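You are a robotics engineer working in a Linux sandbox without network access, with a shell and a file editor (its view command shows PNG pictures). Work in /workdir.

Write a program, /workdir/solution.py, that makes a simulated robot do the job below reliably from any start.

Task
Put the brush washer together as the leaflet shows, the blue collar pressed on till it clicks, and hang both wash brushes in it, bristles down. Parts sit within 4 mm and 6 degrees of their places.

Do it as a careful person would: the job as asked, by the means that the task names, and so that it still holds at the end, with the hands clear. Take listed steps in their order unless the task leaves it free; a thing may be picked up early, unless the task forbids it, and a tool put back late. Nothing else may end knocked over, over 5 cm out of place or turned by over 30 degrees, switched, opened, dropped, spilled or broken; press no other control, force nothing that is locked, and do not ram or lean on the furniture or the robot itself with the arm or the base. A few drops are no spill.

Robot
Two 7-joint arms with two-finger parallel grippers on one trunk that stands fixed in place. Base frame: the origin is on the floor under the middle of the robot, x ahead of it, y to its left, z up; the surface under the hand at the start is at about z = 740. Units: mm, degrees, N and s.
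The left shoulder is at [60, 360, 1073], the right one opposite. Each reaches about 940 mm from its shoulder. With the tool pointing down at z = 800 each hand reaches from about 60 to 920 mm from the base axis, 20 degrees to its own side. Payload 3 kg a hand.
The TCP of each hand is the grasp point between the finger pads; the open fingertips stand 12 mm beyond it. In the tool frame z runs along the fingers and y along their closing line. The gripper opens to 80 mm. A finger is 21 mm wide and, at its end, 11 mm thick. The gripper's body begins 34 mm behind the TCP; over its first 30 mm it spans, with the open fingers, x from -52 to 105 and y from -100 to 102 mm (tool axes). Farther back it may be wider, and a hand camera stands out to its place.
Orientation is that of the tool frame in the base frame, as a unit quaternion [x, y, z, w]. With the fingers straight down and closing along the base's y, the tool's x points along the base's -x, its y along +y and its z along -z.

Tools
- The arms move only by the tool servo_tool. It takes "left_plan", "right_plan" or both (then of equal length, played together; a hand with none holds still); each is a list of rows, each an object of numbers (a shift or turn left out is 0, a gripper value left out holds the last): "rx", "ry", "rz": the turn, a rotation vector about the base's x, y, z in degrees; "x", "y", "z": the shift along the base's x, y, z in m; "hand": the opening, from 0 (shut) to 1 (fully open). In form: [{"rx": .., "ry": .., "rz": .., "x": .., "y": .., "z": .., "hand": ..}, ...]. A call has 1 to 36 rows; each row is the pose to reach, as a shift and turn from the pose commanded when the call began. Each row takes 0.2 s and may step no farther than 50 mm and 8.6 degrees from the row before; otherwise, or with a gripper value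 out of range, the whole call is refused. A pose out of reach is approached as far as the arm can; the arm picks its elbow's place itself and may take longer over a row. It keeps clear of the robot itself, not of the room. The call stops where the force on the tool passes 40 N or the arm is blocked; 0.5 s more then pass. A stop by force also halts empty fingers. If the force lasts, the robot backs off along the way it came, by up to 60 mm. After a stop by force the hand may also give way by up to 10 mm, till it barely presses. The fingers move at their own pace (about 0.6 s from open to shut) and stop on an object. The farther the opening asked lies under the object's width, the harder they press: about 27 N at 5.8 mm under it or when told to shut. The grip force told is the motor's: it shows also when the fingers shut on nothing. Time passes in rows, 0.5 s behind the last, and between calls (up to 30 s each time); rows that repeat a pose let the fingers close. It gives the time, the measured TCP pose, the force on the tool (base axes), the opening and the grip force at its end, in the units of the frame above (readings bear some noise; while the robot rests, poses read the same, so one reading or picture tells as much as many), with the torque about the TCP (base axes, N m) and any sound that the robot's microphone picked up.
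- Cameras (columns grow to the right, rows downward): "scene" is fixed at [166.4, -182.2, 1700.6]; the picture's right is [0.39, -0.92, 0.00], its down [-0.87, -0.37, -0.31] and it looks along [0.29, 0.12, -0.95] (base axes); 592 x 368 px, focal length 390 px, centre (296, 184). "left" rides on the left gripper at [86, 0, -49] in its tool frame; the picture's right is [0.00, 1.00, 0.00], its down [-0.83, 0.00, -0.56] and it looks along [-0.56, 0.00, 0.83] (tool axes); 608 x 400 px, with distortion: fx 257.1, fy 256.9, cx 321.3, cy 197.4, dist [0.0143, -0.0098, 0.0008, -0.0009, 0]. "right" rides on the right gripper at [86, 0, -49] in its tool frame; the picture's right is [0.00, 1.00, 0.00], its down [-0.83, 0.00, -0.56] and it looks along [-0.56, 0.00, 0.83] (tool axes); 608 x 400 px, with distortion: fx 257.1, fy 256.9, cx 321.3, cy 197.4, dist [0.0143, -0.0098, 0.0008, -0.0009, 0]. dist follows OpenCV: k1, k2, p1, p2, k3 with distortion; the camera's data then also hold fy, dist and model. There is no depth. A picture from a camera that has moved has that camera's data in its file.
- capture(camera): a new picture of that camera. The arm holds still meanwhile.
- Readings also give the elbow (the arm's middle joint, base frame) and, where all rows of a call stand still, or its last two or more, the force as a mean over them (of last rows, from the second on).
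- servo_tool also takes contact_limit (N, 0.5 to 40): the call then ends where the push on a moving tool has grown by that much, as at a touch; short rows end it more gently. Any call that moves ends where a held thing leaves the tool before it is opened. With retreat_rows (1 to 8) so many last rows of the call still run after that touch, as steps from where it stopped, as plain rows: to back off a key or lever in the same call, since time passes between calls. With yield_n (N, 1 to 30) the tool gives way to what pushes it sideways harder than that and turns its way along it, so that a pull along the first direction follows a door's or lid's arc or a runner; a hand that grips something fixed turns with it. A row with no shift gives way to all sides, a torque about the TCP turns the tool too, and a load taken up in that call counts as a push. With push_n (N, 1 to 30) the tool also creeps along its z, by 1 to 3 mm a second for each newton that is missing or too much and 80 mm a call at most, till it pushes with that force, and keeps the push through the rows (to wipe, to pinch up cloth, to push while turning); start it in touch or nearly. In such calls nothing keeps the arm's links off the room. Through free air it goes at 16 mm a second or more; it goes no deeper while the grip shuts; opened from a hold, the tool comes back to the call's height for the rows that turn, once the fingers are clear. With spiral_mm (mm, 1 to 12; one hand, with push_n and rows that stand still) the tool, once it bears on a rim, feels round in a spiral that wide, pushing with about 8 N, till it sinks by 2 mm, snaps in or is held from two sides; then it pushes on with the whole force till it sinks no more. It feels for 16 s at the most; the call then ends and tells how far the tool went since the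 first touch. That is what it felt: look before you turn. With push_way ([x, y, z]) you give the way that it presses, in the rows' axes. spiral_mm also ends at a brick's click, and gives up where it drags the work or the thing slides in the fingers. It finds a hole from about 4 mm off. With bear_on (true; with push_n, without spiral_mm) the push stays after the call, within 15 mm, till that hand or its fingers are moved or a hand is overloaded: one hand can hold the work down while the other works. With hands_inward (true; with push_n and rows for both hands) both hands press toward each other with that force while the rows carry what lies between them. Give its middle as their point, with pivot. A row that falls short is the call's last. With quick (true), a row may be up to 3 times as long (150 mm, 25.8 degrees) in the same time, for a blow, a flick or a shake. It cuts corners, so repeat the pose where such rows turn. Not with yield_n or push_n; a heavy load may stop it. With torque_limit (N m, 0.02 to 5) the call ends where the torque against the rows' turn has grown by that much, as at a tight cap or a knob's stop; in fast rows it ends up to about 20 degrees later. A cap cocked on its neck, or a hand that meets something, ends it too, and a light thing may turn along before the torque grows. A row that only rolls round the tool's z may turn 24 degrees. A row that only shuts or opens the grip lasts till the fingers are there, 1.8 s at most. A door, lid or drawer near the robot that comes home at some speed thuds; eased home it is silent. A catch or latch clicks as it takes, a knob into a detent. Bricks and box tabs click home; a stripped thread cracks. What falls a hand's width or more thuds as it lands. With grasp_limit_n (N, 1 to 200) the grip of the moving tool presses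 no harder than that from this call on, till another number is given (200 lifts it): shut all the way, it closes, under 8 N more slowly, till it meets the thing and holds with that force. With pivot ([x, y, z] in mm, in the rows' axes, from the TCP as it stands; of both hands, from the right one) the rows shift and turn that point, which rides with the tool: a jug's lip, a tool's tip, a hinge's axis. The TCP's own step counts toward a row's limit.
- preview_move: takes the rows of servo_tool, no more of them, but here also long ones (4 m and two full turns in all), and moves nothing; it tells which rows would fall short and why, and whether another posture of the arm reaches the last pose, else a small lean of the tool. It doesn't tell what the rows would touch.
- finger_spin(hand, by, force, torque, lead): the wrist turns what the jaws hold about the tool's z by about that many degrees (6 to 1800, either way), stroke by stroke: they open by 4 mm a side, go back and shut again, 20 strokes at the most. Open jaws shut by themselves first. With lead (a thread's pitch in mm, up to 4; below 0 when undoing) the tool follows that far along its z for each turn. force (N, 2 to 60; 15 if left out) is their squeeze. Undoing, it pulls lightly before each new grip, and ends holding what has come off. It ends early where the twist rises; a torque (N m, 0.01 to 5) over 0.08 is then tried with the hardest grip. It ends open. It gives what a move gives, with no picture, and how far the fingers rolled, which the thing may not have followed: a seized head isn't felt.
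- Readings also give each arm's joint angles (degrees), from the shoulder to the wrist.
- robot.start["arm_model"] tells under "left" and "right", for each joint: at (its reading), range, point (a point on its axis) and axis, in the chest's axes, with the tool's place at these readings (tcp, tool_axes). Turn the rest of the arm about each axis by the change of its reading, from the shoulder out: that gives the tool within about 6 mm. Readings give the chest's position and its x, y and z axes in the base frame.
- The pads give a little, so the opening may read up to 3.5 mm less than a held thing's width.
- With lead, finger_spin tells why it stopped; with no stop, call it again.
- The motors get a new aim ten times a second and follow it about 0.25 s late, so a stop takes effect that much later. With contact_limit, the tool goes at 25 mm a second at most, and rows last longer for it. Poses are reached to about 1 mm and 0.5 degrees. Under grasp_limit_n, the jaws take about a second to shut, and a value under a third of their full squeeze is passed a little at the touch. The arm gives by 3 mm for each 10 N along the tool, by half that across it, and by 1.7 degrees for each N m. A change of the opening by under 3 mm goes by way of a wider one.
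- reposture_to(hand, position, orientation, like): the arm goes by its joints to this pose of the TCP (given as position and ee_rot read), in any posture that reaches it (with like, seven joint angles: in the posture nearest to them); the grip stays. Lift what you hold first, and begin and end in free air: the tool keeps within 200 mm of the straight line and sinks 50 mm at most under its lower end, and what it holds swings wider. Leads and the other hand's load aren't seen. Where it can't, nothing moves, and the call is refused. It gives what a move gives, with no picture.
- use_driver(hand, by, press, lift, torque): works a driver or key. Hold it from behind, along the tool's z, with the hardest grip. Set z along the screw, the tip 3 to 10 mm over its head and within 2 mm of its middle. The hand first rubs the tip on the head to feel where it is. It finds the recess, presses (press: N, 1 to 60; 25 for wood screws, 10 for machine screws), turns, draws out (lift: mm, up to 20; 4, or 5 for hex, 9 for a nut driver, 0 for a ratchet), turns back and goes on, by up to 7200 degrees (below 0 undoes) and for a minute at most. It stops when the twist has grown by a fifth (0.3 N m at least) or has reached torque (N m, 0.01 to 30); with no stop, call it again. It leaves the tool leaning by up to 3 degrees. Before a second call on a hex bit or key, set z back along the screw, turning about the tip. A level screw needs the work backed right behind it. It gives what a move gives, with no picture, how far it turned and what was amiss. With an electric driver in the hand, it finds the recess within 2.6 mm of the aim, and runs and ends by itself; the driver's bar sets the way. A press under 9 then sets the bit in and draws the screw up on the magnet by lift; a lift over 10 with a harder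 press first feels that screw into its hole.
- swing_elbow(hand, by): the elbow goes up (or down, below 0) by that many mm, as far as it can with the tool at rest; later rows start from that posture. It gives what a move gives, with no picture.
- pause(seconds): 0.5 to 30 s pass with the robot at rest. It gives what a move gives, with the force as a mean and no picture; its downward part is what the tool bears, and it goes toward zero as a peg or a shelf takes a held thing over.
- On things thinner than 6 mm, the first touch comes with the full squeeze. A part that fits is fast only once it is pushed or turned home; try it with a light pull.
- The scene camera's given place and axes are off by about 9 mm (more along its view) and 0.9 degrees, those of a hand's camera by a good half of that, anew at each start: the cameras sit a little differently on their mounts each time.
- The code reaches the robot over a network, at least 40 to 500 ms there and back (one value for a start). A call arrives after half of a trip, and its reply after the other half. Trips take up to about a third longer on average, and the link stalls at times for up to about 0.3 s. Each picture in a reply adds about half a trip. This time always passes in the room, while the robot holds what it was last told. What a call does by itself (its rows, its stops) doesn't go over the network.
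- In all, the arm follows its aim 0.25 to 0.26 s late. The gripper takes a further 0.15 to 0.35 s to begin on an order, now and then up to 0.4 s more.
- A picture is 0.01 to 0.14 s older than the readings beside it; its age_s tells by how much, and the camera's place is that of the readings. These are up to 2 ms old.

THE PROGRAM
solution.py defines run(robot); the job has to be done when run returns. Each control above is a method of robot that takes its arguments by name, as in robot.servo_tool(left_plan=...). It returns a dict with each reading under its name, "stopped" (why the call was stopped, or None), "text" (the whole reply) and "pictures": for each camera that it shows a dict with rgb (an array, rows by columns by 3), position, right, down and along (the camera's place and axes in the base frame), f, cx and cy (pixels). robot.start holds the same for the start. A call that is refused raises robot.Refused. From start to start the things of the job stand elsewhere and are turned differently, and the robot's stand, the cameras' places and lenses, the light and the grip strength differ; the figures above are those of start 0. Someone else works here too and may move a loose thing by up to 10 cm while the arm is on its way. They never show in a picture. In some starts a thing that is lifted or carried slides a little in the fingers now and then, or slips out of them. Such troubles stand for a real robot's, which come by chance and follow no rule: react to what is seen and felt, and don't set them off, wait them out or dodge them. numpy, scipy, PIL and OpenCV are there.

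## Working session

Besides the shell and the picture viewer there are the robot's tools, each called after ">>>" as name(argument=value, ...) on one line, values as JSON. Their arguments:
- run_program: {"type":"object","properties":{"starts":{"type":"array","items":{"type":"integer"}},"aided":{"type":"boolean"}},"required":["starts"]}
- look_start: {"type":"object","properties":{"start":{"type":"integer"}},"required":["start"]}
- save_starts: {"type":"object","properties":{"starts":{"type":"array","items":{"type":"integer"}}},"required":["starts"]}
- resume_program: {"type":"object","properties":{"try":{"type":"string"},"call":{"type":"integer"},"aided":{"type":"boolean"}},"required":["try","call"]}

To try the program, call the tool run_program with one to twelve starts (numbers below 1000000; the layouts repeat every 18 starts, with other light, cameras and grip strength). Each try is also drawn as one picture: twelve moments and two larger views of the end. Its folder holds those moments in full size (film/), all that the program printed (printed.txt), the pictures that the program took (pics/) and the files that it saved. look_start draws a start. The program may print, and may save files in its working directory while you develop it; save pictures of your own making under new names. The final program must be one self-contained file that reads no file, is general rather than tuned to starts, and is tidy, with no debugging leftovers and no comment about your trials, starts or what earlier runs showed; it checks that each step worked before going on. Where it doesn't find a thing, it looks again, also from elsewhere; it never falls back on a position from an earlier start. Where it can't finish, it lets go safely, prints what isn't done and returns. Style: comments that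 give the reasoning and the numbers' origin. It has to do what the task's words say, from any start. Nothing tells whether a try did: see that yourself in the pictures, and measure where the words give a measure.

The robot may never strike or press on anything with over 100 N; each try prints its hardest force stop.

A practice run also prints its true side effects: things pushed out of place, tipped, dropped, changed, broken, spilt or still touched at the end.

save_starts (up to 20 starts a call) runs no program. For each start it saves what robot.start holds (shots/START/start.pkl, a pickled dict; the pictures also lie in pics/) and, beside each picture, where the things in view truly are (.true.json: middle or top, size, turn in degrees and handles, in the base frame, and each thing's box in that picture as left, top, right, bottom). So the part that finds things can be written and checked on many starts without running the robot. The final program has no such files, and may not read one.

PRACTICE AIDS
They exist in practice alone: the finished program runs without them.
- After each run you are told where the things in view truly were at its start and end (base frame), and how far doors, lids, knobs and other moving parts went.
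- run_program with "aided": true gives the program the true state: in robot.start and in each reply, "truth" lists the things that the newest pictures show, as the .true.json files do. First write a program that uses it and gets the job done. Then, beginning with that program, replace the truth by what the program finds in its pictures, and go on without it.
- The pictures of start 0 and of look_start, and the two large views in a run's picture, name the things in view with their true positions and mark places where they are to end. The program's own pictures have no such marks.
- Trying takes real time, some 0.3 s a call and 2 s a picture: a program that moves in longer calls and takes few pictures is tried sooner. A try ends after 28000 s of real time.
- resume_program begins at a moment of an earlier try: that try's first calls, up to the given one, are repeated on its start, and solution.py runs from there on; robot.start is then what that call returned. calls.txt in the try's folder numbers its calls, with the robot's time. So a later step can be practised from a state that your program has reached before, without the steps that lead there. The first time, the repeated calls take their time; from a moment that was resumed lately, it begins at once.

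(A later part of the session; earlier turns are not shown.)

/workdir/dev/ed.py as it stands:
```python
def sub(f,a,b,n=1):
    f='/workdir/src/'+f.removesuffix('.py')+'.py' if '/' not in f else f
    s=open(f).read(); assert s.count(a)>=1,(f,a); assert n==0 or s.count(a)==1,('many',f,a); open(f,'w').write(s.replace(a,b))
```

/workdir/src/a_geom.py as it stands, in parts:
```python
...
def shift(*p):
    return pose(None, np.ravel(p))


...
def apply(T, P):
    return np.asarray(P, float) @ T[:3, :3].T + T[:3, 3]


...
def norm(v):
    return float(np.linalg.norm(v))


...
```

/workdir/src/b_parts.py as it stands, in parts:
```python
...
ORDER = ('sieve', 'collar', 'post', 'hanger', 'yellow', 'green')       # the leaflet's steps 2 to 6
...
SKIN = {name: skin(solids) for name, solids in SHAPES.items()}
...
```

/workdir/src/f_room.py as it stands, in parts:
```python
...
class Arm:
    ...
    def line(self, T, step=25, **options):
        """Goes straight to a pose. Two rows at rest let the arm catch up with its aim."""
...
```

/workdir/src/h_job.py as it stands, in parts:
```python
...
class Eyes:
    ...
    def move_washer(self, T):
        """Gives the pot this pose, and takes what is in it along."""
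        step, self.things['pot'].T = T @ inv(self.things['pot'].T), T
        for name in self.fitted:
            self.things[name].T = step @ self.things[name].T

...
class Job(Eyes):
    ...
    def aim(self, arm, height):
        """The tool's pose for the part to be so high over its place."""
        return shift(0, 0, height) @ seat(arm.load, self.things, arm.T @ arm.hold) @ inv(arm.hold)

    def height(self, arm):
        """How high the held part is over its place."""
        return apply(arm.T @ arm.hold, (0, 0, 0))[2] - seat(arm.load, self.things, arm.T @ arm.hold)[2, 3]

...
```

```bash
cd /workdir/dev && cat t17.py; grep -l calibrate t*.py; python - <<'E'
from ed import sub
sub('d_find',"""            low = 0 if name in ('board', 'leaflet') else apply(T, SKIN[name])[:, 2].min()
""","""            low = apply(T, SKIN[name])[:, 2].min() if name in ORDER else 0
""")
sub('h_job',"""                self.tell(arm, 'after spiral') # DEV
""","""                self.tell(arm, 'after spiral') # DEV
                if press and self.height(arm) < on_rim:     # feeling round may have dragged the washer along
                    self.move_washer(shift(*self.aside(arm), 0) @ self.things['pot'].T)
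""")
sub('h_job',"""    def tell(self, arm, what): # DEV
""","""    def aside(self, arm):
        \"\"\"How far the held part is beside its place, in x and y.\"\"\"
        return (arm.T @ arm.hold - self.aim(arm, 0) @ arm.hold)[:2, 3]

    def tell(self, arm, what): # DEV
""")
sub('h_job',"""            goal = self.aim(arm, depth + 3)
            far = norm((goal @ arm.hold - arm.T @ arm.hold)[:2, 3])
            arm.line(goal, contact_limit=6)
""","""            far = norm(self.aside(arm))
            arm.line(self.aim(arm, depth + 3), contact_limit=6)
""")
sub('h_job',"""            if norm((self.aim(arm, 0) @ arm.hold - arm.T @ arm.hold)[:2, 3]) < 4:   # else""","""            if norm(self.aside(arm)) < 4:       # else""")
sub('h_job',"near = norm((self.aim(arm, 0) - arm.T)[:2, 3]) < 30","near = norm(self.aside(arm)) < 30")
E
sed -n '/    def insert/,/    def install/p' ../src/h_job.py | grep -v "# DEV"
```

```text
# regression of searches: survey and seek
from st import *
import off,os
off.print=lambda *a,**k:None
names=sys.argv[1].split(',')
def caps(log,a,b): return [i for i in range(a,b) if log[i][0]=='capture']
for run in sys.argv[2:]:
    n=int(run.split('start')[1])%18; log=load(run)
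    fs=sorted(glob.glob(run+'/state_*.pkl'),key=lambda f:int(f.split('_')[-1][:-4]))
    f=next(f for f in fs if 'pot' in pickle.load(open(f,'rb'))['things']); job=job_of(f,n); k=int(f.split('_')[-1][:-4])
    c=caps(log,0,k+1); V=[view_at(log,job,i) for i in c[-8:-5]+c[-4:-1]+c[-10:-8]+[c[-5],c[-1]]]
    b=job.things['board'].middle[:2]; out=run[-11:]
    for name in names:
        old=job.things.pop(name); t=time.time(); ok=job.spot(name,V,(b-(230,480),b+(300,480)),closer=False)
        out+=' | %s %s'%(name[:3],'%.2f d%.1f a%.0f %.0fs'%(belief(job.things[name],V,job.others(name)),norm(job.things[name].middle-old.middle),angle(old.T[:3,2],job.things[name].T[:3,2]),time.time()-t) if ok else 'NONE'); job.things[name]=old
    print(out,flush=True)
t3.py
t7.py
    def insert(self, arm, short):
        """Lowers the part into its place and presses it home, till the cameras show it there."""
        name, (depth, press, _) = arm.load, HANDLING[arm.load]
        on_rim = max(depth * 5 / 8, depth - 12)     # a part that stops higher than this has missed its hole
        for attempt in range(4):
            self.align(arm)
            arm.line(self.aim(arm, short or -3), contact_limit=5)
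            if self.height(arm) > on_rim:
                if not attempt:
                    continue
                arm.play([arm.T] * 3, push_n=10, push_way=[0, 0, -1], spiral_mm=2.5 + attempt)
                arm.play([shift(0, 0, up) @ arm.T for up in (3, 5, 5)])     # takes back the push
                arm.play(paced([arm.T, shift(0, 0, short - 3 - self.height(arm)) @ arm.T], 10), contact_limit=5)
                if press and self.height(arm) < on_rim:     # feeling round may have dragged the washer along
                    self.move_washer(shift(*self.aside(arm), 0) @ self.things['pot'].T)
            unlatched = name == 'collar' and not self.room.latched
            if press and self.height(arm) < on_rim and (self.height(arm) > 1 or unlatched):
                arm.press(press, max(0, self.height(arm)))
            if press:       # pressing may have pushed it up between the pads
                self.see_held(arm)
            if norm(self.aside(arm)) < 4:       # else it went down beside the hole
                if name == 'collar':        # pressed right down it has latched, even if the click was missed
                    self.room.latched |= self.height(arm) < 1
                if self.room.latched if name == 'collar' else self.height(arm) < short + 3.5:
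                    return
            arm.line(shift(0, 0, depth + 5 - self.height(arm)) @ arm.T, contact_limit=10)
        raise Setback(f'the {name} does not go in')

    def install(self, name):
```

```bash
cd /workdir; ls; ls dev | head -80; cat dev/build.sh; wc -l src/*
```

```text
__pycache__
dev
pics
runs
shots
solution.py
src
start0
D_pot.json
a.log
b.log
brief.sh
build.sh
crop.py
e1.py
e10.py
e11.py
e2.py
e3.py
e4.py
e5.py
e6.py
e7.py
e8.py
e9.py
ed.py
fake.py
hands.py
hv.py
l.log
lg.py
lib0.py
logwrap.py
m.py
meas.py
meas_b.py
meas_f.py
meas_l.py
meas_pot.py
mont.py
mont0.png
mont1.png
nz.py
o1.txt
o2.txt
off.py
pic.py
picks_post.pkl
picks_yellow.pkl
rel.py
s.pkl
s2.pkl
sp.py
src_bak5
src_bak6
src_bak7
st.py
t1.py
t10.py
t11.py
t12.py
t13.py
t14.py
t15.py
t16.py
t17.py
t18.py
t19.py
t2.py
t20.py
t21.py
t22.py
t23.py
t24.py
t25.py
t26.py
t27.py
t28.py
t29.py
t3.py
t30.py
t31.py
t32.py
t33.py
t34.py
t35.py
t36.py
t37.py
#!/bin/bash
# build.sh            -> development build (records calls)
# build.sh final      -> clean build
# build.sh x file.py  -> experiment: library + file
cd /workdir
if [ "$1" = final ]; then cat src/*.py | grep -v '# DEV$' > solution.py
elif [ "$1" = x ]; then cat src/*.py "$2" dev/logwrap.py > solution.py
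elif [ "$1" = resume ]; then cat src/*.py dev/logwrap.py $3 > solution.py; python -c "print('_STATE = _pk.loads(%r)' % open('$2','rb').read())" >> solution.py
else cat src/*.py dev/logwrap.py > solution.py; fi
python -m py_compile solution.py && wc -l solution.py
   216 src/a_geom.py
    66 src/b_parts.py
   202 src/c_fit.py
   241 src/d_find.py
   129 src/e_chain.py
   298 src/f_room.py
   259 src/g_plan.py
   631 src/h_job.py
  2042 total
```

```bash
cd /workdir; cat src/h_job.py | head -330
```

```text
# ------------------------------------------------- keeping track of the things

class Eyes:
    """Finds the things with the hand cameras and keeps their poses up to date."""

    def __init__(self, robot):
        self.room = Room()
        self.things, self.doubted = self.room.things, self.room.doubted
        self.arms = left, right = Arm(robot, 'left', self.room), Arm(robot, 'right', self.room)
        left.other, right.other = right, left
        self.surveyed = False
        self.fitted = []        # the parts that are in their places

    def unfit(self, name):
        """Notes that a part may have left its place, and with it what it bears."""
        self.doubted.add(name)
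        self.fitted.remove(name)
        for borne in [part for part in self.fitted if BEARER[part] == name]:
            self.unfit(borne)

    def others(self, name):
        return [thing for thing in self.things.values() if thing.name != name]

    def gaze(self, arm, target, toward, dip, distance):
        """A picture of a point from about this side, or from as near to that as the arm can get."""
        options = list(itertools.product((0, 20, -20, 45, -45, 80, -80), (0, 12, -12), (0, 50, 110)))
        goals = [viewpoint(target, toward + a, dip + b, distance + c) for a, b, c in options]
        costs = [abs(a) / 15 + abs(b) / 10 + c / 60 for a, b, c in options]
        if apart(arm.other.T, goals[0])[0] < 420:
            arm.make_room()
        arm.go(goals, costs, margin=30, opening=80)
        return arm.look()

    def look_round(self, spot, sides):
        """Pictures of a spot from several sides, each a bearing, a dip and a distance, by an empty hand."""
        arm = min((arm for arm in self.arms if not arm.load), key=lambda arm: -arm.side * spot[1])
        views = []
        for side in sides:
            try:
                views.append(self.gaze(arm, spot, *side))
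            except NoWay:
                continue
        return views

    def survey(self):
        """Finds board, leaflet and pot, calibrates both hand cameras on them, and then finds the parts."""
        self.things.clear()
        views, level = [], TABLE + BOARD_THICK
        for x, out, z in ((430, 200, 1080), (380, 260, 1120), (520, 170, 1130)):
            for arm in sorted(self.arms, key=lambda arm: arm.side * arm.T[1, 3]):
                arm.go([shift(x, 30 + arm.side * out, z) @ DOWN], opening=80)
                views.append(arm.look())

            def best(name, area, floor):        # uncalibrated cameras disagree, so each view is searched alone
                return max((find(name, [view], [], area, [floor], count=2) for view in views), key=lambda r: r[1])

            board, board_score = best('board', ((330, -280), (820, 320)), level)
            if board_score > 0.5:
                middle = board.middle[:2]
                leaflet, leaflet_score = best('leaflet', (middle + (160, -220), middle + (340, 220)), TABLE)
                pot, pot_score = best('pot', (middle - (200, 280), middle + (200, 280)), level)
                if min(leaflet_score, pot_score) > 0.45:
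                    break
        else:
            raise Setback('the board, the leaflet or the pot is not to be seen')
        pot, board = (lying(thing.name, shift(0, 0, level - thing.T[2, 3]) @ thing.T) for thing in (pot, board))
        self.things.update(pot=pot, board=board, leaflet=leaflet)
        # A mount's error shows only as the hand turns, so the pot is viewed from well apart and at several slants.
        close, above = [], []
        for arm in self.arms:
            for toward, dip in ((-80, 35), (0, 40), (70, 65)):
                close.append(self.gaze(arm, pot.middle, arm.side * toward, dip, 230))
            above.append(self.gaze(arm, apply(board.T, (10, 170 * arm.side, 0)), 0, 80, 340))
        views = close + views[-2:] + above
        score = calibrate(pot, board, views)
        print('calibrated %.2f' % score, [offset(np.eye(4), a.mount.T) for a in self.arms], pot.T[:3, 3], board.T[:3, 3]) # DEV
        if score < 0.45:
            raise Setback('the pictures of the pot disagree')
        board.T = shift(0, 0, pot.T[2, 3] - board.T[2, 3]) @ board.T        # its rounded rim makes it seem lower
        self.things['leaflet'] = lying('leaflet', leaflet.T)
        refine(self.things['leaflet'], views, [pot], (8, 6, 4, 3, 2, 1.5))
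        bench = board.middle[:2] - (230, 480), board.middle[:2] + (300, 480)
        for name in ('collar', 'hanger', 'yellow', 'green', 'sieve', 'post'):      # the plain ones last, by elimination
            if not self.spot(name, views, bench):
                self.doubted.add(name)
        self.surveyed = True

    def spot(self, name, views, area, closer=True):
        """Seeks a loose part in the pictures, and notes it if it is there. A doubtful find gets a closer look."""
        level = self.things['board'].T[2, 3]
        floors = [level, level - BOARD_THICK] + [level + 8] * (name in ('post', 'yellow', 'green'))     # on its rests
        # Many rims resemble the post, so more places are tried for it, and it must rest on something there.
        strict = {'count': 8, 'possible': self.room.bears} if name == 'post' else {}
        thing, score = find(name, views, self.others(name), area, floors, **strict)
        print('   spot', name, '%.2f' % score, thing and (thing.middle, thing.T[:3, 2])) # DEV
        if closer and 0.3 < score < 0.6:
            views = self.look_round(thing.middle, ((-75, 50, 230), (75, 50, 230), (0, 85, 230))) or views
            return self.spot(name, views, (thing.middle[:2] - 60, thing.middle[:2] + 60), closer=False)
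        if score > 0.5:
            self.things[name] = thing
        return score > 0.5

    def move_washer(self, T):
        """Gives the pot this pose, and takes what is in it along."""
        step, self.things['pot'].T = T @ inv(self.things['pot'].T), T
        for name in self.fitted:
            self.things[name].T = step @ self.things[name].T

    def see_washer(self, views, slack=3):
        """Fits the pot anew, and tells how well it is borne out. A view from the side is vague about distance,
        so unless the pot has plainly moved, what was known of it counts too and the views are adjusted to it."""
        parts, moved, kept = self.room.parts(), self.standing_pot(slack), self.standing_pot(0.5)

        def forget_noise():
            for view in views:
                view.noise.T = view.noise.guess

        forget_noise()
        fit([moved], views, parts, cameras=0)
        moved_score = support(moved, views, parts)
        fit([kept], views, parts, (3, 2, 1.5, 1.5))
        pot, score = kept, support(kept, views, parts)
        if moved_score > score + 0.03:
            pot, score = moved, moved_score
            forget_noise()
        if score > 0.4 or slack > 3:
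            self.move_washer(pot.T)
        return score

    def standing_pot(self, slack):
        """The pot to be fitted: it may slide and turn on the board, but neither rise nor tip."""
        return Thing('pot', self.things['pot'].T, (slack, slack, 0.01, 0.001, 0.001, slack))

    def spot_washer(self, views, area):
        """Seeks the pot, with what is in it, in the pictures."""
        before = self.things['pot'].T
        loose = [thing for thing in self.others('pot') if thing.name not in self.fitted]
        found = []
        for T in [before] + Chart('pot', views, loose, area).scan('pot', LIES['pot'][0], [before[2, 3]], 8):
            self.move_washer(T)
            self.see_washer(views, 10)
            found.append((self.see_washer(views), self.things['pot'].T))
        score, T = max(found, key=lambda row: row[0])
        print('   spot washer %.2f' % score, T[:3, 3]) # DEV
        self.move_washer(T if score > 0.5 else before)
        return score > 0.5

    def view_washer(self):
        """Pictures of the washer from above and from sides where the post stands clear, with the pot fitted to them."""
        pot = self.things['pot'].T
        sides = sorted(bearing(pot[:3, :3] @ heading(off)) for off in (60, -60, 120, -120))
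        sides = [(toward, 32, 280) for toward in sides if abs(toward) < 115] + [(0, 60, 280)]
        views = self.look_round(apply(pot, (0, 0, 90)), sides)
        if not views or self.see_washer(views) < 0.4:
            self.doubted.add('pot')
            raise Setback('the pot is not where it was')
        return views

    def spot_on_washer(self, name, views):
        """Seeks a part that is caught above its place or lies on top of the washer, and notes it if it is there."""
        home, depth = seat(name, self.things, self.things[name].T), HANDLING[name].depth
        mouth = shift(home[:3, 3] + depth * Z)
        tips = [np.eye(4)] + [turn(heading(way), tip) for tip in (7, 16) for way in range(0, 360, 60)]
        trials = [mouth @ tip @ inv(mouth) @ shift(0, 0, up) @ home
                  for tip in tips for up in np.arange(0, depth + 6, 8)]
        part = Thing(name, home, (8, 8, depth, 15, 15, 15))
        score = polish(part, views, self.room.parts(), trials, 0.6)
        print('   on washer', name, '%.2f' % score, offset(home, part.T)) # DEV
        if score < 0.6 and name in PAINT:       # a grey part would be confused with the rims there
            top = apply(self.things['pot'].T, (0, 0, COLLAR_SEAT + COLLAR_TOP if 'collar' in self.fitted else POT_RIM))
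            on_top = find(name, views, [], (top[:2] - 60, top[:2] + 60), [top[2], top[2] - 8])
            print('   on top', on_top[1], on_top[0] and offset(home, on_top[0].T)) # DEV
            part, score = on_top if on_top[1] > max(score, 0.6) else (part, score)
        if score > 0.45:
            self.things[name] = part
        return score > 0.45

    def seek(self, name):
        """Looks for a thing that is not where it was thought to be: round there first, then all over the bench."""
        board, last = self.things['board'].T, self.things.get(name)
        if last and name != 'pot':
            if norm((last.middle - self.things['pot'].middle)[:2]) < 90 and BEARER[name] in ('pot', *self.fitted):
                self.things[name] = Thing(name, seat(name, self.things, last.T))
                views = self.view_washer()
                if self.in_place(name, views) or self.spot_on_washer(name, views):
                    self.doubted.discard(name)
                    return
            del self.things[name]
        spots = [np.r_[last.middle[:2], TABLE + 20]] if last else []
        spots += [apply(board, (x, y, 0)) for x, y in ((0, 0), (-60, 230), (-60, -230), (150, 230), (150, -230))]
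        for spot in spots:
            views = self.look_round(spot, ((-50, 55, 330), (50, 55, 330), (0, 80, 330)))
            area = spot[:2] - 260, spot[:2] + 260
            if views and (self.spot_washer(views, area) if name == 'pot' else self.spot(name, views, area)):
                self.doubted.discard(name)
                return
        raise Missing(f'the {name} is not to be found')

    def still_there(self, thing, view):
        """Fits a part in a new close view, and tells whether it lies where it did."""
        before = thing.T
        thing.expect((2, 2, 0.7, 1.5, 1.5, 2), shift(thing.middle))
        fit([thing], [view], self.others(thing.name), cameras=0)
        score = support(thing, [view], self.others(thing.name))     # seen end on, paint looks pale, so only edges count
        moved = np.linalg.norm(apply(thing.T, SKIN[thing.name]) - apply(before, SKIN[thing.name]), axis=1).max()
        print('   there', thing.name, '%.2f moved %.1f' % (score, moved), offset(before, thing.T)) # DEV
        return score > 0.4 and moved < 5

    def see_held(self, arm):
        """Measures, with both cameras, how the part lies in the fingers and where its place is."""
        name, views = arm.load, [arm.look(), arm.other.look()]
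        # The pads fix a part sideways; between them it may slide and swivel.
        part = self.things[name] = Thing(name, arm.T @ squared(arm.hold), (4, 0.5, 4, 0.5, 8, 0.5), arm.T)
        everything = self.room.parts()
        slides = [(0, 0, 0, 0, swivel, 0) for swivel in (6, 13, 21, 30, 40, 50)]
        slides += [(x, 0, z, 0, 0, 0) for far in (5, 10, 16) for x, z in ((far, 0), (0, far), (far, far), (far, -far))]
        score = polish(part, views, everything, jostled(part, arm.T, slides), 0.6)
        pot_score = self.see_washer(views)
        if pot_score < 0.4:
            self.doubted.add('pot')
            raise Setback('the pot is not where it was')
        if score < 0.4:
            raise BadGrip(f'the {name} is not to be made out in the fingers')
        pot, bearer = self.standing_pot(0.5), Thing(BEARER[name], self.things[BEARER[name]].T, PLAY)
        fit([part, pot] + [bearer] * (bearer.name != 'pot'), views, everything, (3, 2, 1.5, 1.5))
        self.move_washer(pot.T)
        if bearer.name != 'pot':
            if support(bearer, views, everything) < 0.35:
                self.unfit(bearer.name)
                raise Setback(f'the {bearer.name} is not in its place')
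            self.things[bearer.name] = bearer
        print('   held', name, 'score %.2f pot %.2f' % (score, pot_score), 'slid', offset(arm.T, part.T @ inv(arm.hold)), 'off', offset(seat(name, self.things, part.T), part.T), np.array([support(t, [v], everything) for t in (part, bearer) for v in views])) # DEV
        arm.hold = inv(arm.T) @ part.T

    def seated(self, name):
        """Whether a part, as last seen, sits in its place. The task allows 4 mm and 6 degrees."""
        T = inv(self.things['pot'].T) @ self.things[name].T
        print('   seated', name, apply(T, MIDDLE[name]) - MIDDLE[name] - PLACE[name], 'tilt %.1f' % angle(T[:3, 2], Z)) # DEV
        return norm(apply(T, MIDDLE[name]) - MIDDLE[name] - PLACE[name]) < 3.8 and angle(T[:3, 2], Z) < 5.5

    def in_place(self, name, views):
        """Whether the pictures show a part in its place. Its joint leaves it little play, save upward."""
        start = seat(name, self.things, self.things[name].T)
        side, tip = {'sieve': (1.5, 1), 'post': (0.2, 0.4)}.get(name, (0.5, 1.2))
        part = Thing(name, start, (side, side, 2, tip, tip, tip), start @ shift(0, 0, HANDLING[name].depth))
        score = refine(part, views, self.room.parts(), (4, 3, 2, 1.5, 1.5))
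        print('   in place', name, '%.2f' % score) # DEV
        if score > 0.42:
            self.things[name] = part
        return score > 0.42 and self.seated(name)


# -------------------------------------------------------------------- the job

class Job(Eyes):
    TRIES = 8       # setbacks on one step before it is given up

    def __init__(self, robot):
        super().__init__(robot)
        self.failed_grips = []
        self.setbacks = Counter()
        self.checked = False

    def either_arm(self, spot, step):
        """Makes room for the arm on the spot's side; after each setback it is the other one's turn."""
        arm = sorted(self.arms, key=lambda arm: -arm.side * spot[1])[self.setbacks[step] % 2]
        arm.make_room()
        return arm

    # -- picking

    def pick(self, name):
        """Takes a part so that it can go into the washer. If it lies too awkwardly, it is first brought elsewhere."""
        for detours in range(3):
            thing, (depth, _, fall) = self.things[name], HANDLING[name]
            plan_for = functools.partial(plan_pick, self.room, self.arms, thing, shunned=self.failed_grips)
            plan = plan_for(grips(name), seats(name, self.things), depth, fall)
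            awkward = plan is None or (plan[0] > 11 and name != 'collar' and not detours)   # it is mostly 2 to 8
            # Upside down, a part need only be lifted, to be handed over.
            underhand = [grip for grip in makeshifts(name) if from_below(grip.hold)]
            if awkward and (detour := plan_for(grips(name) + makeshifts(name), free_spots(self.room, thing), 10, 6)):
                self.lay_down(self.take(thing, *detour[1:]))
            elif plan := plan or plan_for(underhand, shift(0, 0, 80) @ likenesses(thing), 0, 0):
                return self.take(thing, *plan[1:])
            else:
                self.drag(thing)
            self.seek(name)
        raise Setback(f'no grip on the {name} leads to its place')

    def drag(self, thing):
        """Draws a part that leaves the fingers no room into the open, with shut fingertips pressed on its top."""
        self.doubted.add(thing.name)
        ways, cost = drags(self.room, thing)
        arm = self.either_arm(thing.middle, thing.name)
        arm.grip(0)
        _, start, end = ways[arm.go(ways, cost, margin=10)]
        if arm.line(shift(0, 0, -6) @ start, contact_limit=3):
            pressed = shift(0, 0, -1.5) @ arm.T     # the arm's give turns this into about 5 N
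            arm.play([pressed, *paced([pressed, end @ inv(start) @ pressed], 5)], contact_limit=15)
        print('   dragged', arm.T[:3, 3], start[:3, 3], end[:3, 3], arm.force, arm.reply['stopped']) # DEV
        arm.line(shift(0, 0, 50) @ arm.T, contact_limit=10)

    def close_on(self, arm, thing, grip):
        """Shuts the fingers on a part, and checks by their gap that they have it."""
        arm.grip(0)
        print('   gap', arm.gap, 'miss', offset(thing.T @ grip.tool, arm.T), arm.force) # DEV
        if not max(THINNEST, grip.width - 4.5) < arm.gap < grip.width + 3:      # the pads give by up to 3.5 mm
            raise Setback(f'the fingers did not close on the {thing.name} as they should')
        arm.load, arm.width = thing.name, grip.width
        arm.hold = grip.hold if grip.makeshift else squared(inv(arm.T) @ thing.T)

    def take(self, thing, arm, lie, grip):
        """Comes at a part, grips it and lifts it clear."""
        name, thing.T = thing.name, lie
        tool = lie @ grip.tool
        # Till the part is in the hand, any setback means that it is sought anew and this grip is thought less of.
        self.doubted.add(name)
        self.failed_grips.append((arm, tool))
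        arm.make_room()
        far = np.array(stand_offs(self.room, name, tool, grip.width))
        arm.go([[withdrawn(tool, d), tool, shift(0, 0, 60) @ tool] for d in far], far / 25, 10, opening_for(grip.width))
        # It is looked at from close by, and again between the fingers, as someone may have moved it meanwhile.
        for _ in range(2):
            if not self.still_there(thing, arm.look()):
                raise Setback(f'the {name} is not where it was')
            tool = thing.T @ grip.tool
            # A fingertip that grazes the bench in the last 3 mm is near enough.
            if max(apart(arm.T, tool)) > 1.5 and arm.line(tool, contact_limit=6) and max(apart(arm.T, tool)) > 3:
```

```bash
cd /workdir; cat src/h_job.py | tail -n +331
```

```text
                raise Setback(f'the hand touched something on its way to the {name}')
        self.close_on(arm, thing, grip)
        self.doubted.discard(name)
        self.failed_grips.pop()
        gripped, tools = arm.T, [shift(0, 0, up) @ arm.T for up in range(60, 200, 20)]
        free = self.room.clearance(carried(part_balls(name, arm.hold), tools), skip=[name]) > 12
        if arm.line(tools[free.argmax()], contact_limit=10):
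            arm.line(gripped, contact_limit=5)
            self.failed_grips.append((arm, tool))
            self.let_go(arm)
            raise Setback(f'the {name} is caught on something')
        return arm

    def hand_over(self, giver):
        """Passes a part that is held from below to the other hand, which takes it from above."""
        taker, name, part = giver.other, giver.load, self.things[giver.load]
        giver.make_room()
        # The hands meet high over the board. The giver points 18 degrees downward, so that the taker can do so too.
        spots = apply(self.things['board'].T, [(x, 0, z) for z in (250, 300) for x in (-40, -100, 20)])
        giver.go([frame(3 * heading(-90 * giver.side) - Z, Z, spot) for spot in spots], np.arange(6) / 3)
        part.T = giver.T @ giver.hold
        offers = [(lie, grip) for lie in likenesses(part) for grip in grips(name) if grip.flaw < 1.6]
        tools = np.array([lie @ grip.tool for lie, grip in offers])
        gaps = spacing(carried(hand_balls(80), tools), carried(hand_balls(giver.gap), [giver.T])[0])
        cost = np.where(gaps > 20, 100 / np.maximum(gaps, 20), np.inf) + [grip.flaw for _, grip in offers]
        part.T, grip = offers[taker.go(np.stack([withdrawn(tools, 110), tools], 1), cost, opening=80)]
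        print('   taker gap', gaps.max(), grip.tool[:3, 2:].T, giver.q, taker.q) # DEV
        for spread in (5, 2):       # it is looked at from afar, and again between the fingers
            part.expect((spread,) * 6)
            # The giver's camera is so near that a slight sag of the part makes many pixels.
            if refine(part, [taker.look(), giver.look()], [], (12, 9, 6, 4, 3, 2, 1.5)) < 0.4:
                raise Setback(f'the {name} is not to be made out in the fingers')
            print('   offered', belief(part, [taker.look()], []), offset(part.guess, part.T)) # DEV
            if taker.line(part.T @ grip.tool, contact_limit=4):
                raise Setback(f'the hand touched something on its way to the {name}')
            giver.check_load()
        self.close_on(taker, part, grip)
        print('   gap', taker.gap, giver.gap, taker.force, giver.force) # DEV
        giver.load = None
        giver.grip(giver.width + 11)
        for arm in (giver, taker):
            arm.line(withdrawn(arm.T, 55), contact_limit=10)
        return taker

    def let_go(self, arm):
        """Opens the fingers a little and draws them back. Where the part then lies remains to be seen."""
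        self.doubted.add(arm.load)
        self.things[arm.load].T, arm.load = arm.T @ arm.hold, None
        arm.grip(min(80, arm.width + 12))
        arm.line(withdrawn(arm.T, 50), contact_limit=10)

    def lay_down(self, arm):
        """Puts the held part on a free spot of the board."""
        thing = self.things[arm.load]
        thing.T = arm.T @ arm.hold
        ways, tight = landings(self.room, arm.load, arm.hold, arm.width, free_spots(self.room, thing, arm.T), 10, 6)
        arm.make_room()
        lowest = ways[arm.go(ways, tight, margin=8), 1]
        arm.line(shift(0, 0, -1) @ lowest, contact_limit=4)
        self.let_go(arm)

    # -- placing

    def post_watcher(self, arm, place):
        """Sends the other hand to look from the side at where the part goes in."""
        name = arm.load
        mouth = place[:3, 3] + HANDLING[name].depth * Z
        points = mouth + np.array([(0, 0, 0), (0, 0, 10), (0, 0, -15), (0, 0, 25), (0, 0, 50)])
        links = arm.chain.balls(arm.q)[0]
        blockers = np.vstack([carried(hand_balls(arm.gap), [arm.T, shift(0, 0, -30) @ arm.T]).reshape(-1, 4), links])
        if name == 'post':      # the pot may stand in front of its socket
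            blockers = np.vstack([blockers, [(*apply(self.things['pot'].T, (0, 0, z)), 46) for z in (30, 50)]])
        poses, costs = watch_poses(mouth, points, blockers, np.cross(arm.T[:3, 1], Z))
        # The working hand will go lower yet, and then back; the watcher must stay clear of all that.
        seated = place @ inv(arm.hold)
        swept = carried(hand_balls(80), [arm.T, between(arm.T, seated, 0.5), seated, withdrawn(seated, 55)])
        swept = np.vstack([swept.reshape(-1, 4)[::2], links])
        order = np.argsort(costs)
        poses, costs = np.array(poses)[order], costs[order]
        costs[spacing(carried(hand_balls(80)[::2], poses), swept) < APART + 10 * min(self.setbacks[name], 4)] = np.inf
        try:
            arm.other.go(poses, costs, opening=80)
            print('   watcher', (arm.other.T @ MOUNT)[:3, 3] - mouth, 'jaw', arm.T[:3, 1], arm.other.q) # DEV
        except NoWay:       # the working hand's own camera has to do
            arm.other.park()

    def aim(self, arm, height):
        """The tool's pose for the part to be so high over its place."""
        return shift(0, 0, height) @ seat(arm.load, self.things, arm.T @ arm.hold) @ inv(arm.hold)

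    def height(self, arm):
        """How high the held part is over its place."""
        return apply(arm.T @ arm.hold, (0, 0, 0))[2] - seat(arm.load, self.things, arm.T @ arm.hold)[2, 3]

    def aside(self, arm):
        """How far the held part is beside its place, in x and y."""
        return (arm.T @ arm.hold - self.aim(arm, 0) @ arm.hold)[:2, 3]

    def tell(self, arm, what): # DEV
        print('  ', what, 'h %.1f' % self.height(arm), 'off', offset(self.aim(arm, self.height(arm)) @ arm.hold, arm.T @ arm.hold), 'F', arm.force, 'tq', arm.torque, 'gap', arm.gap, _extra(arm)) # DEV
 # DEV
    def bring(self, arm):
        """Carries the part over its place and measures it there. Tells how far short of it the hand must stop."""
        name, (depth, _, fall) = arm.load, HANDLING[arm.load]
        for _ in range(3):
            places, planned = seats(name, self.things), arm.hold
            ways, tight = landings(self.room, name, arm.hold, arm.width, places, depth, fall)
            arm.make_room()
            i = arm.go(ways, tight, margin=6)
            self.post_watcher(arm, places[i])
            self.see_held(arm)
            # If it has slid in the fingers, the hand may no longer fit where it was planned to go.
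            way, tight = landings(self.room, name, arm.hold, arm.width,
                                  np.array([seat(name, self.things, arm.T @ arm.hold)]), depth, fall)
            if np.isfinite(tight[0]) and apart(planned, arm.hold)[1] < 10:
                return way[0, 1, 2, 3] - self.aim(arm, 0)[2, 3]
        raise BadGrip(f'the {name} does not keep its place in the fingers')

    def align(self, arm):
        """Brings the part to just above where it goes in, correcting by sight."""
        depth = HANDLING[arm.load].depth
        arm.line(self.aim(arm, depth + 7), contact_limit=6)
        for _ in range(3):
            self.see_held(arm)
            far = norm(self.aside(arm))
            arm.line(self.aim(arm, depth + 3), contact_limit=6)
            if far < 0.8:       # the arm does not land more exactly than that
                break
        self.tell(arm, 'hover') # DEV

    def insert(self, arm, short):
        """Lowers the part into its place and presses it home, till the cameras show it there."""
        name, (depth, press, _) = arm.load, HANDLING[arm.load]
        on_rim = max(depth * 5 / 8, depth - 12)     # a part that stops higher than this has missed its hole
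        for attempt in range(4):
            self.align(arm)
            arm.line(self.aim(arm, short or -3), contact_limit=5)
            self.tell(arm, 'lowered') # DEV
            if self.height(arm) > on_rim:
                if not attempt:
                    continue
                arm.play([arm.T] * 3, push_n=10, push_way=[0, 0, -1], spiral_mm=2.5 + attempt)
                self.tell(arm, 'spiral') # DEV
                arm.play([shift(0, 0, up) @ arm.T for up in (3, 5, 5)])     # takes back the push
                arm.play(paced([arm.T, shift(0, 0, short - 3 - self.height(arm)) @ arm.T], 10), contact_limit=5)
                self.tell(arm, 'after spiral') # DEV
                if press and self.height(arm) < on_rim:     # feeling round may have dragged the washer along
                    self.move_washer(shift(*self.aside(arm), 0) @ self.things['pot'].T)
            unlatched = name == 'collar' and not self.room.latched
            if press and self.height(arm) < on_rim and (self.height(arm) > 1 or unlatched):
                arm.press(press, max(0, self.height(arm)))
                self.tell(arm, 'pressed') # DEV
            if press:       # pressing may have pushed it up between the pads
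                self.see_held(arm)
            if norm(self.aside(arm)) < 4:       # else it went down beside the hole
                if name == 'collar':        # pressed right down it has latched, even if the click was missed
                    self.room.latched |= self.height(arm) < 1
                if self.room.latched if name == 'collar' else self.height(arm) < short + 3.5:
                    return
            arm.line(shift(0, 0, depth + 5 - self.height(arm)) @ arm.T, contact_limit=10)
        raise Setback(f'the {name} does not go in')

    def install(self, name):
        """Fits one part, from wherever it is."""
        if name in self.doubted:
            self.seek(name)
            if self.seated(name):       # it was there already, or has fallen into its place
                self.fitted.append(name)
                return
        for arm in self.arms:
            if arm.load not in (None, name):
                self.lay_down(arm)
        arm = next((arm for arm in self.arms if arm.load), None) or self.pick(name)
        try:
            if from_below(arm.hold):
                arm = self.hand_over(arm)
            short = self.bring(arm)
        except (NoWay, BadGrip):        # not with this grip
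            self.lay_down(arm)
            raise
        _checkpoint(self) # DEV
        self.insert(arm, short if short > 1 else 0)
        self.let_go(arm)
        views = [arm.look(), arm.other.look()]
        self.see_washer(views)
        if not self.in_place(name, views):
            raise Setback(f'the {name} is not seen in its place')
        self.doubted.discard(name)
        self.fitted.append(name)
        self.failed_grips.clear()

    def click(self):
        """Presses on a collar that lies in its place but is out of its catch, with shut fingertips on its rim."""
        if not self.in_place('collar', self.view_washer()):
            self.unfit('collar')
            raise Setback('the collar is not in its place')
        pot = self.things['pot'].T
        arm = self.either_arm(pot[:3, 3], 'click')
        arm.grip(0)
        spots = np.array(list(itertools.product(range(0, 360, 30), (0, 15, 30), (0, 90, 180, 270))))
        # The fingertips start 8 mm over the flange, and the hand may lean outward to clear the hanger.
        tools = np.array([pot @ turn(Z, side) @ shift(44, 0, COLLAR_SEAT + 20) @ turn(Y, lean) @ turn(Z, spin)
                          @ withdrawn(DOWN, 12) for side, lean, spin in spots])
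        ways = np.stack([withdrawn(tools, 40), tools, shift(0, 0, -8) @ tools], 1)
        gaps = self.room.clearance(carried(hand_balls(0), ways.reshape(-1, 4, 4)), skip=['collar'])
        cost = np.where(gaps.reshape(-1, 3).min(1) > 4, spots[:, 1] / 15, np.inf)
        for _ in range(2):
            i = arm.go(ways, cost, margin=8)
            arm.line(tools[i], contact_limit=5)
            arm.press(HANDLING['collar'].press / 2, 8)
            arm.line(ways[i, 0], contact_limit=10)
            if self.room.latched:
                return
            cost += 5 * np.cos(np.radians(spots[:, 0] - spots[i, 0]))
        self.room.latched = True        # pressed down on both sides it has latched, even if the click was missed

    def last_look(self):
        """Checks the whole washer once more."""
        for arm in self.arms:
            arm.make_room()
        views = self.view_washer()
        amiss = [name for name in ORDER[1:] if not self.in_place(name, views)]      # the collar shuts the sieve in
        for name in amiss[::-1]:
            self.unfit(name)
        if amiss:
            raise Setback(f'not seen in place: {", ".join(amiss)}')
        self.checked = True

    # -- going on after a setback

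    def back_off(self):
        """Takes the hands out from among the things, the way they came in."""
        for arm in sorted(self.arms, key=lambda arm: bool(arm.load)):       # an empty one may be in the other's way
            if arm.load:
                near = norm(self.aside(arm)) < 30
                rise = HANDLING[arm.load].depth + 35 - self.height(arm) if near else 25 - arm.clearance(arm.q)[0]
                if rise > 5:
                    arm.line(shift(0, 0, rise) @ arm.T, contact_limit=15)
                continue
            if THINNEST < arm.gap < 70 and arm.squeeze > 5:
                arm.grip(min(80, arm.gap + 14))
            if self.room.clearance(carried(arm.tool_balls(), [arm.T]))[0] < 25:
                arm.line(withdrawn(arm.T, 55), contact_limit=15)

    def undone(self):
        """The steps that are left, in their order."""
        return (['survey'] * (not self.surveyed) + ['click'] * ('collar' in self.fitted and not self.room.latched)
                + [name for name in ORDER if name not in self.fitted] + ['last look'] * (not self.checked))

    def do(self):
        """Takes the next step till none is left, or till one has failed too often."""
        stumbled = False
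        while (steps := self.undone()) and self.setbacks[steps[0]] < self.TRIES:
            step = steps[0]
            try:
                if stumbled:
                    self.back_off()
                _checkpoint(self) # DEV
                if step == 'survey':
                    self.survey()
                    continue
                if 'pot' in self.doubted:
                    self.seek('pot')
                {'click': self.click, 'last look': self.last_look}.get(step, functools.partial(self.install, step))()
                stumbled = False
            except (Setback, ValueError) as setback:        # the latter where pictures give the sums nothing to go on
                if not isinstance(setback, Setback): print(_tb.format_exc()) # DEV
                print(f'{step}: {setback}')
                _setback(self) # DEV
                self.setbacks[step] += 3 if isinstance(setback, Missing) else 1     # more searching shows nothing new
                stumbled = True

    def leave(self):
        """Puts down what is still held and takes both hands clear, as far as that can be done."""
        for action in (self.back_off, *(functools.partial(self.clear_hand, arm) for arm in 2 * self.arms)):
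            try:
                action()
            except Setback as setback:
                print(setback)

    def clear_hand(self, arm):
        """Empties a hand and takes it to its rest."""
        if arm.load:
            try:
                self.lay_down(arm)
            except NoWay:       # then it goes straight down, till it rests on whatever is there
                lowest = part_balls(arm.load, arm.T @ arm.hold)[:, 2].min()
                arm.line(shift(0, 0, TABLE - lowest) @ arm.T, contact_limit=4)
                self.let_go(arm)
        arm.park()


def run(robot):
    job = Job(robot)
    _restore(job) # DEV
    try:
        job.do()
    finally:
        job.leave()
    undone = job.undone()
    print(f'Not done: {", ".join(undone)}.' if undone else 'The brush washer is put together, with both brushes in it.')
```

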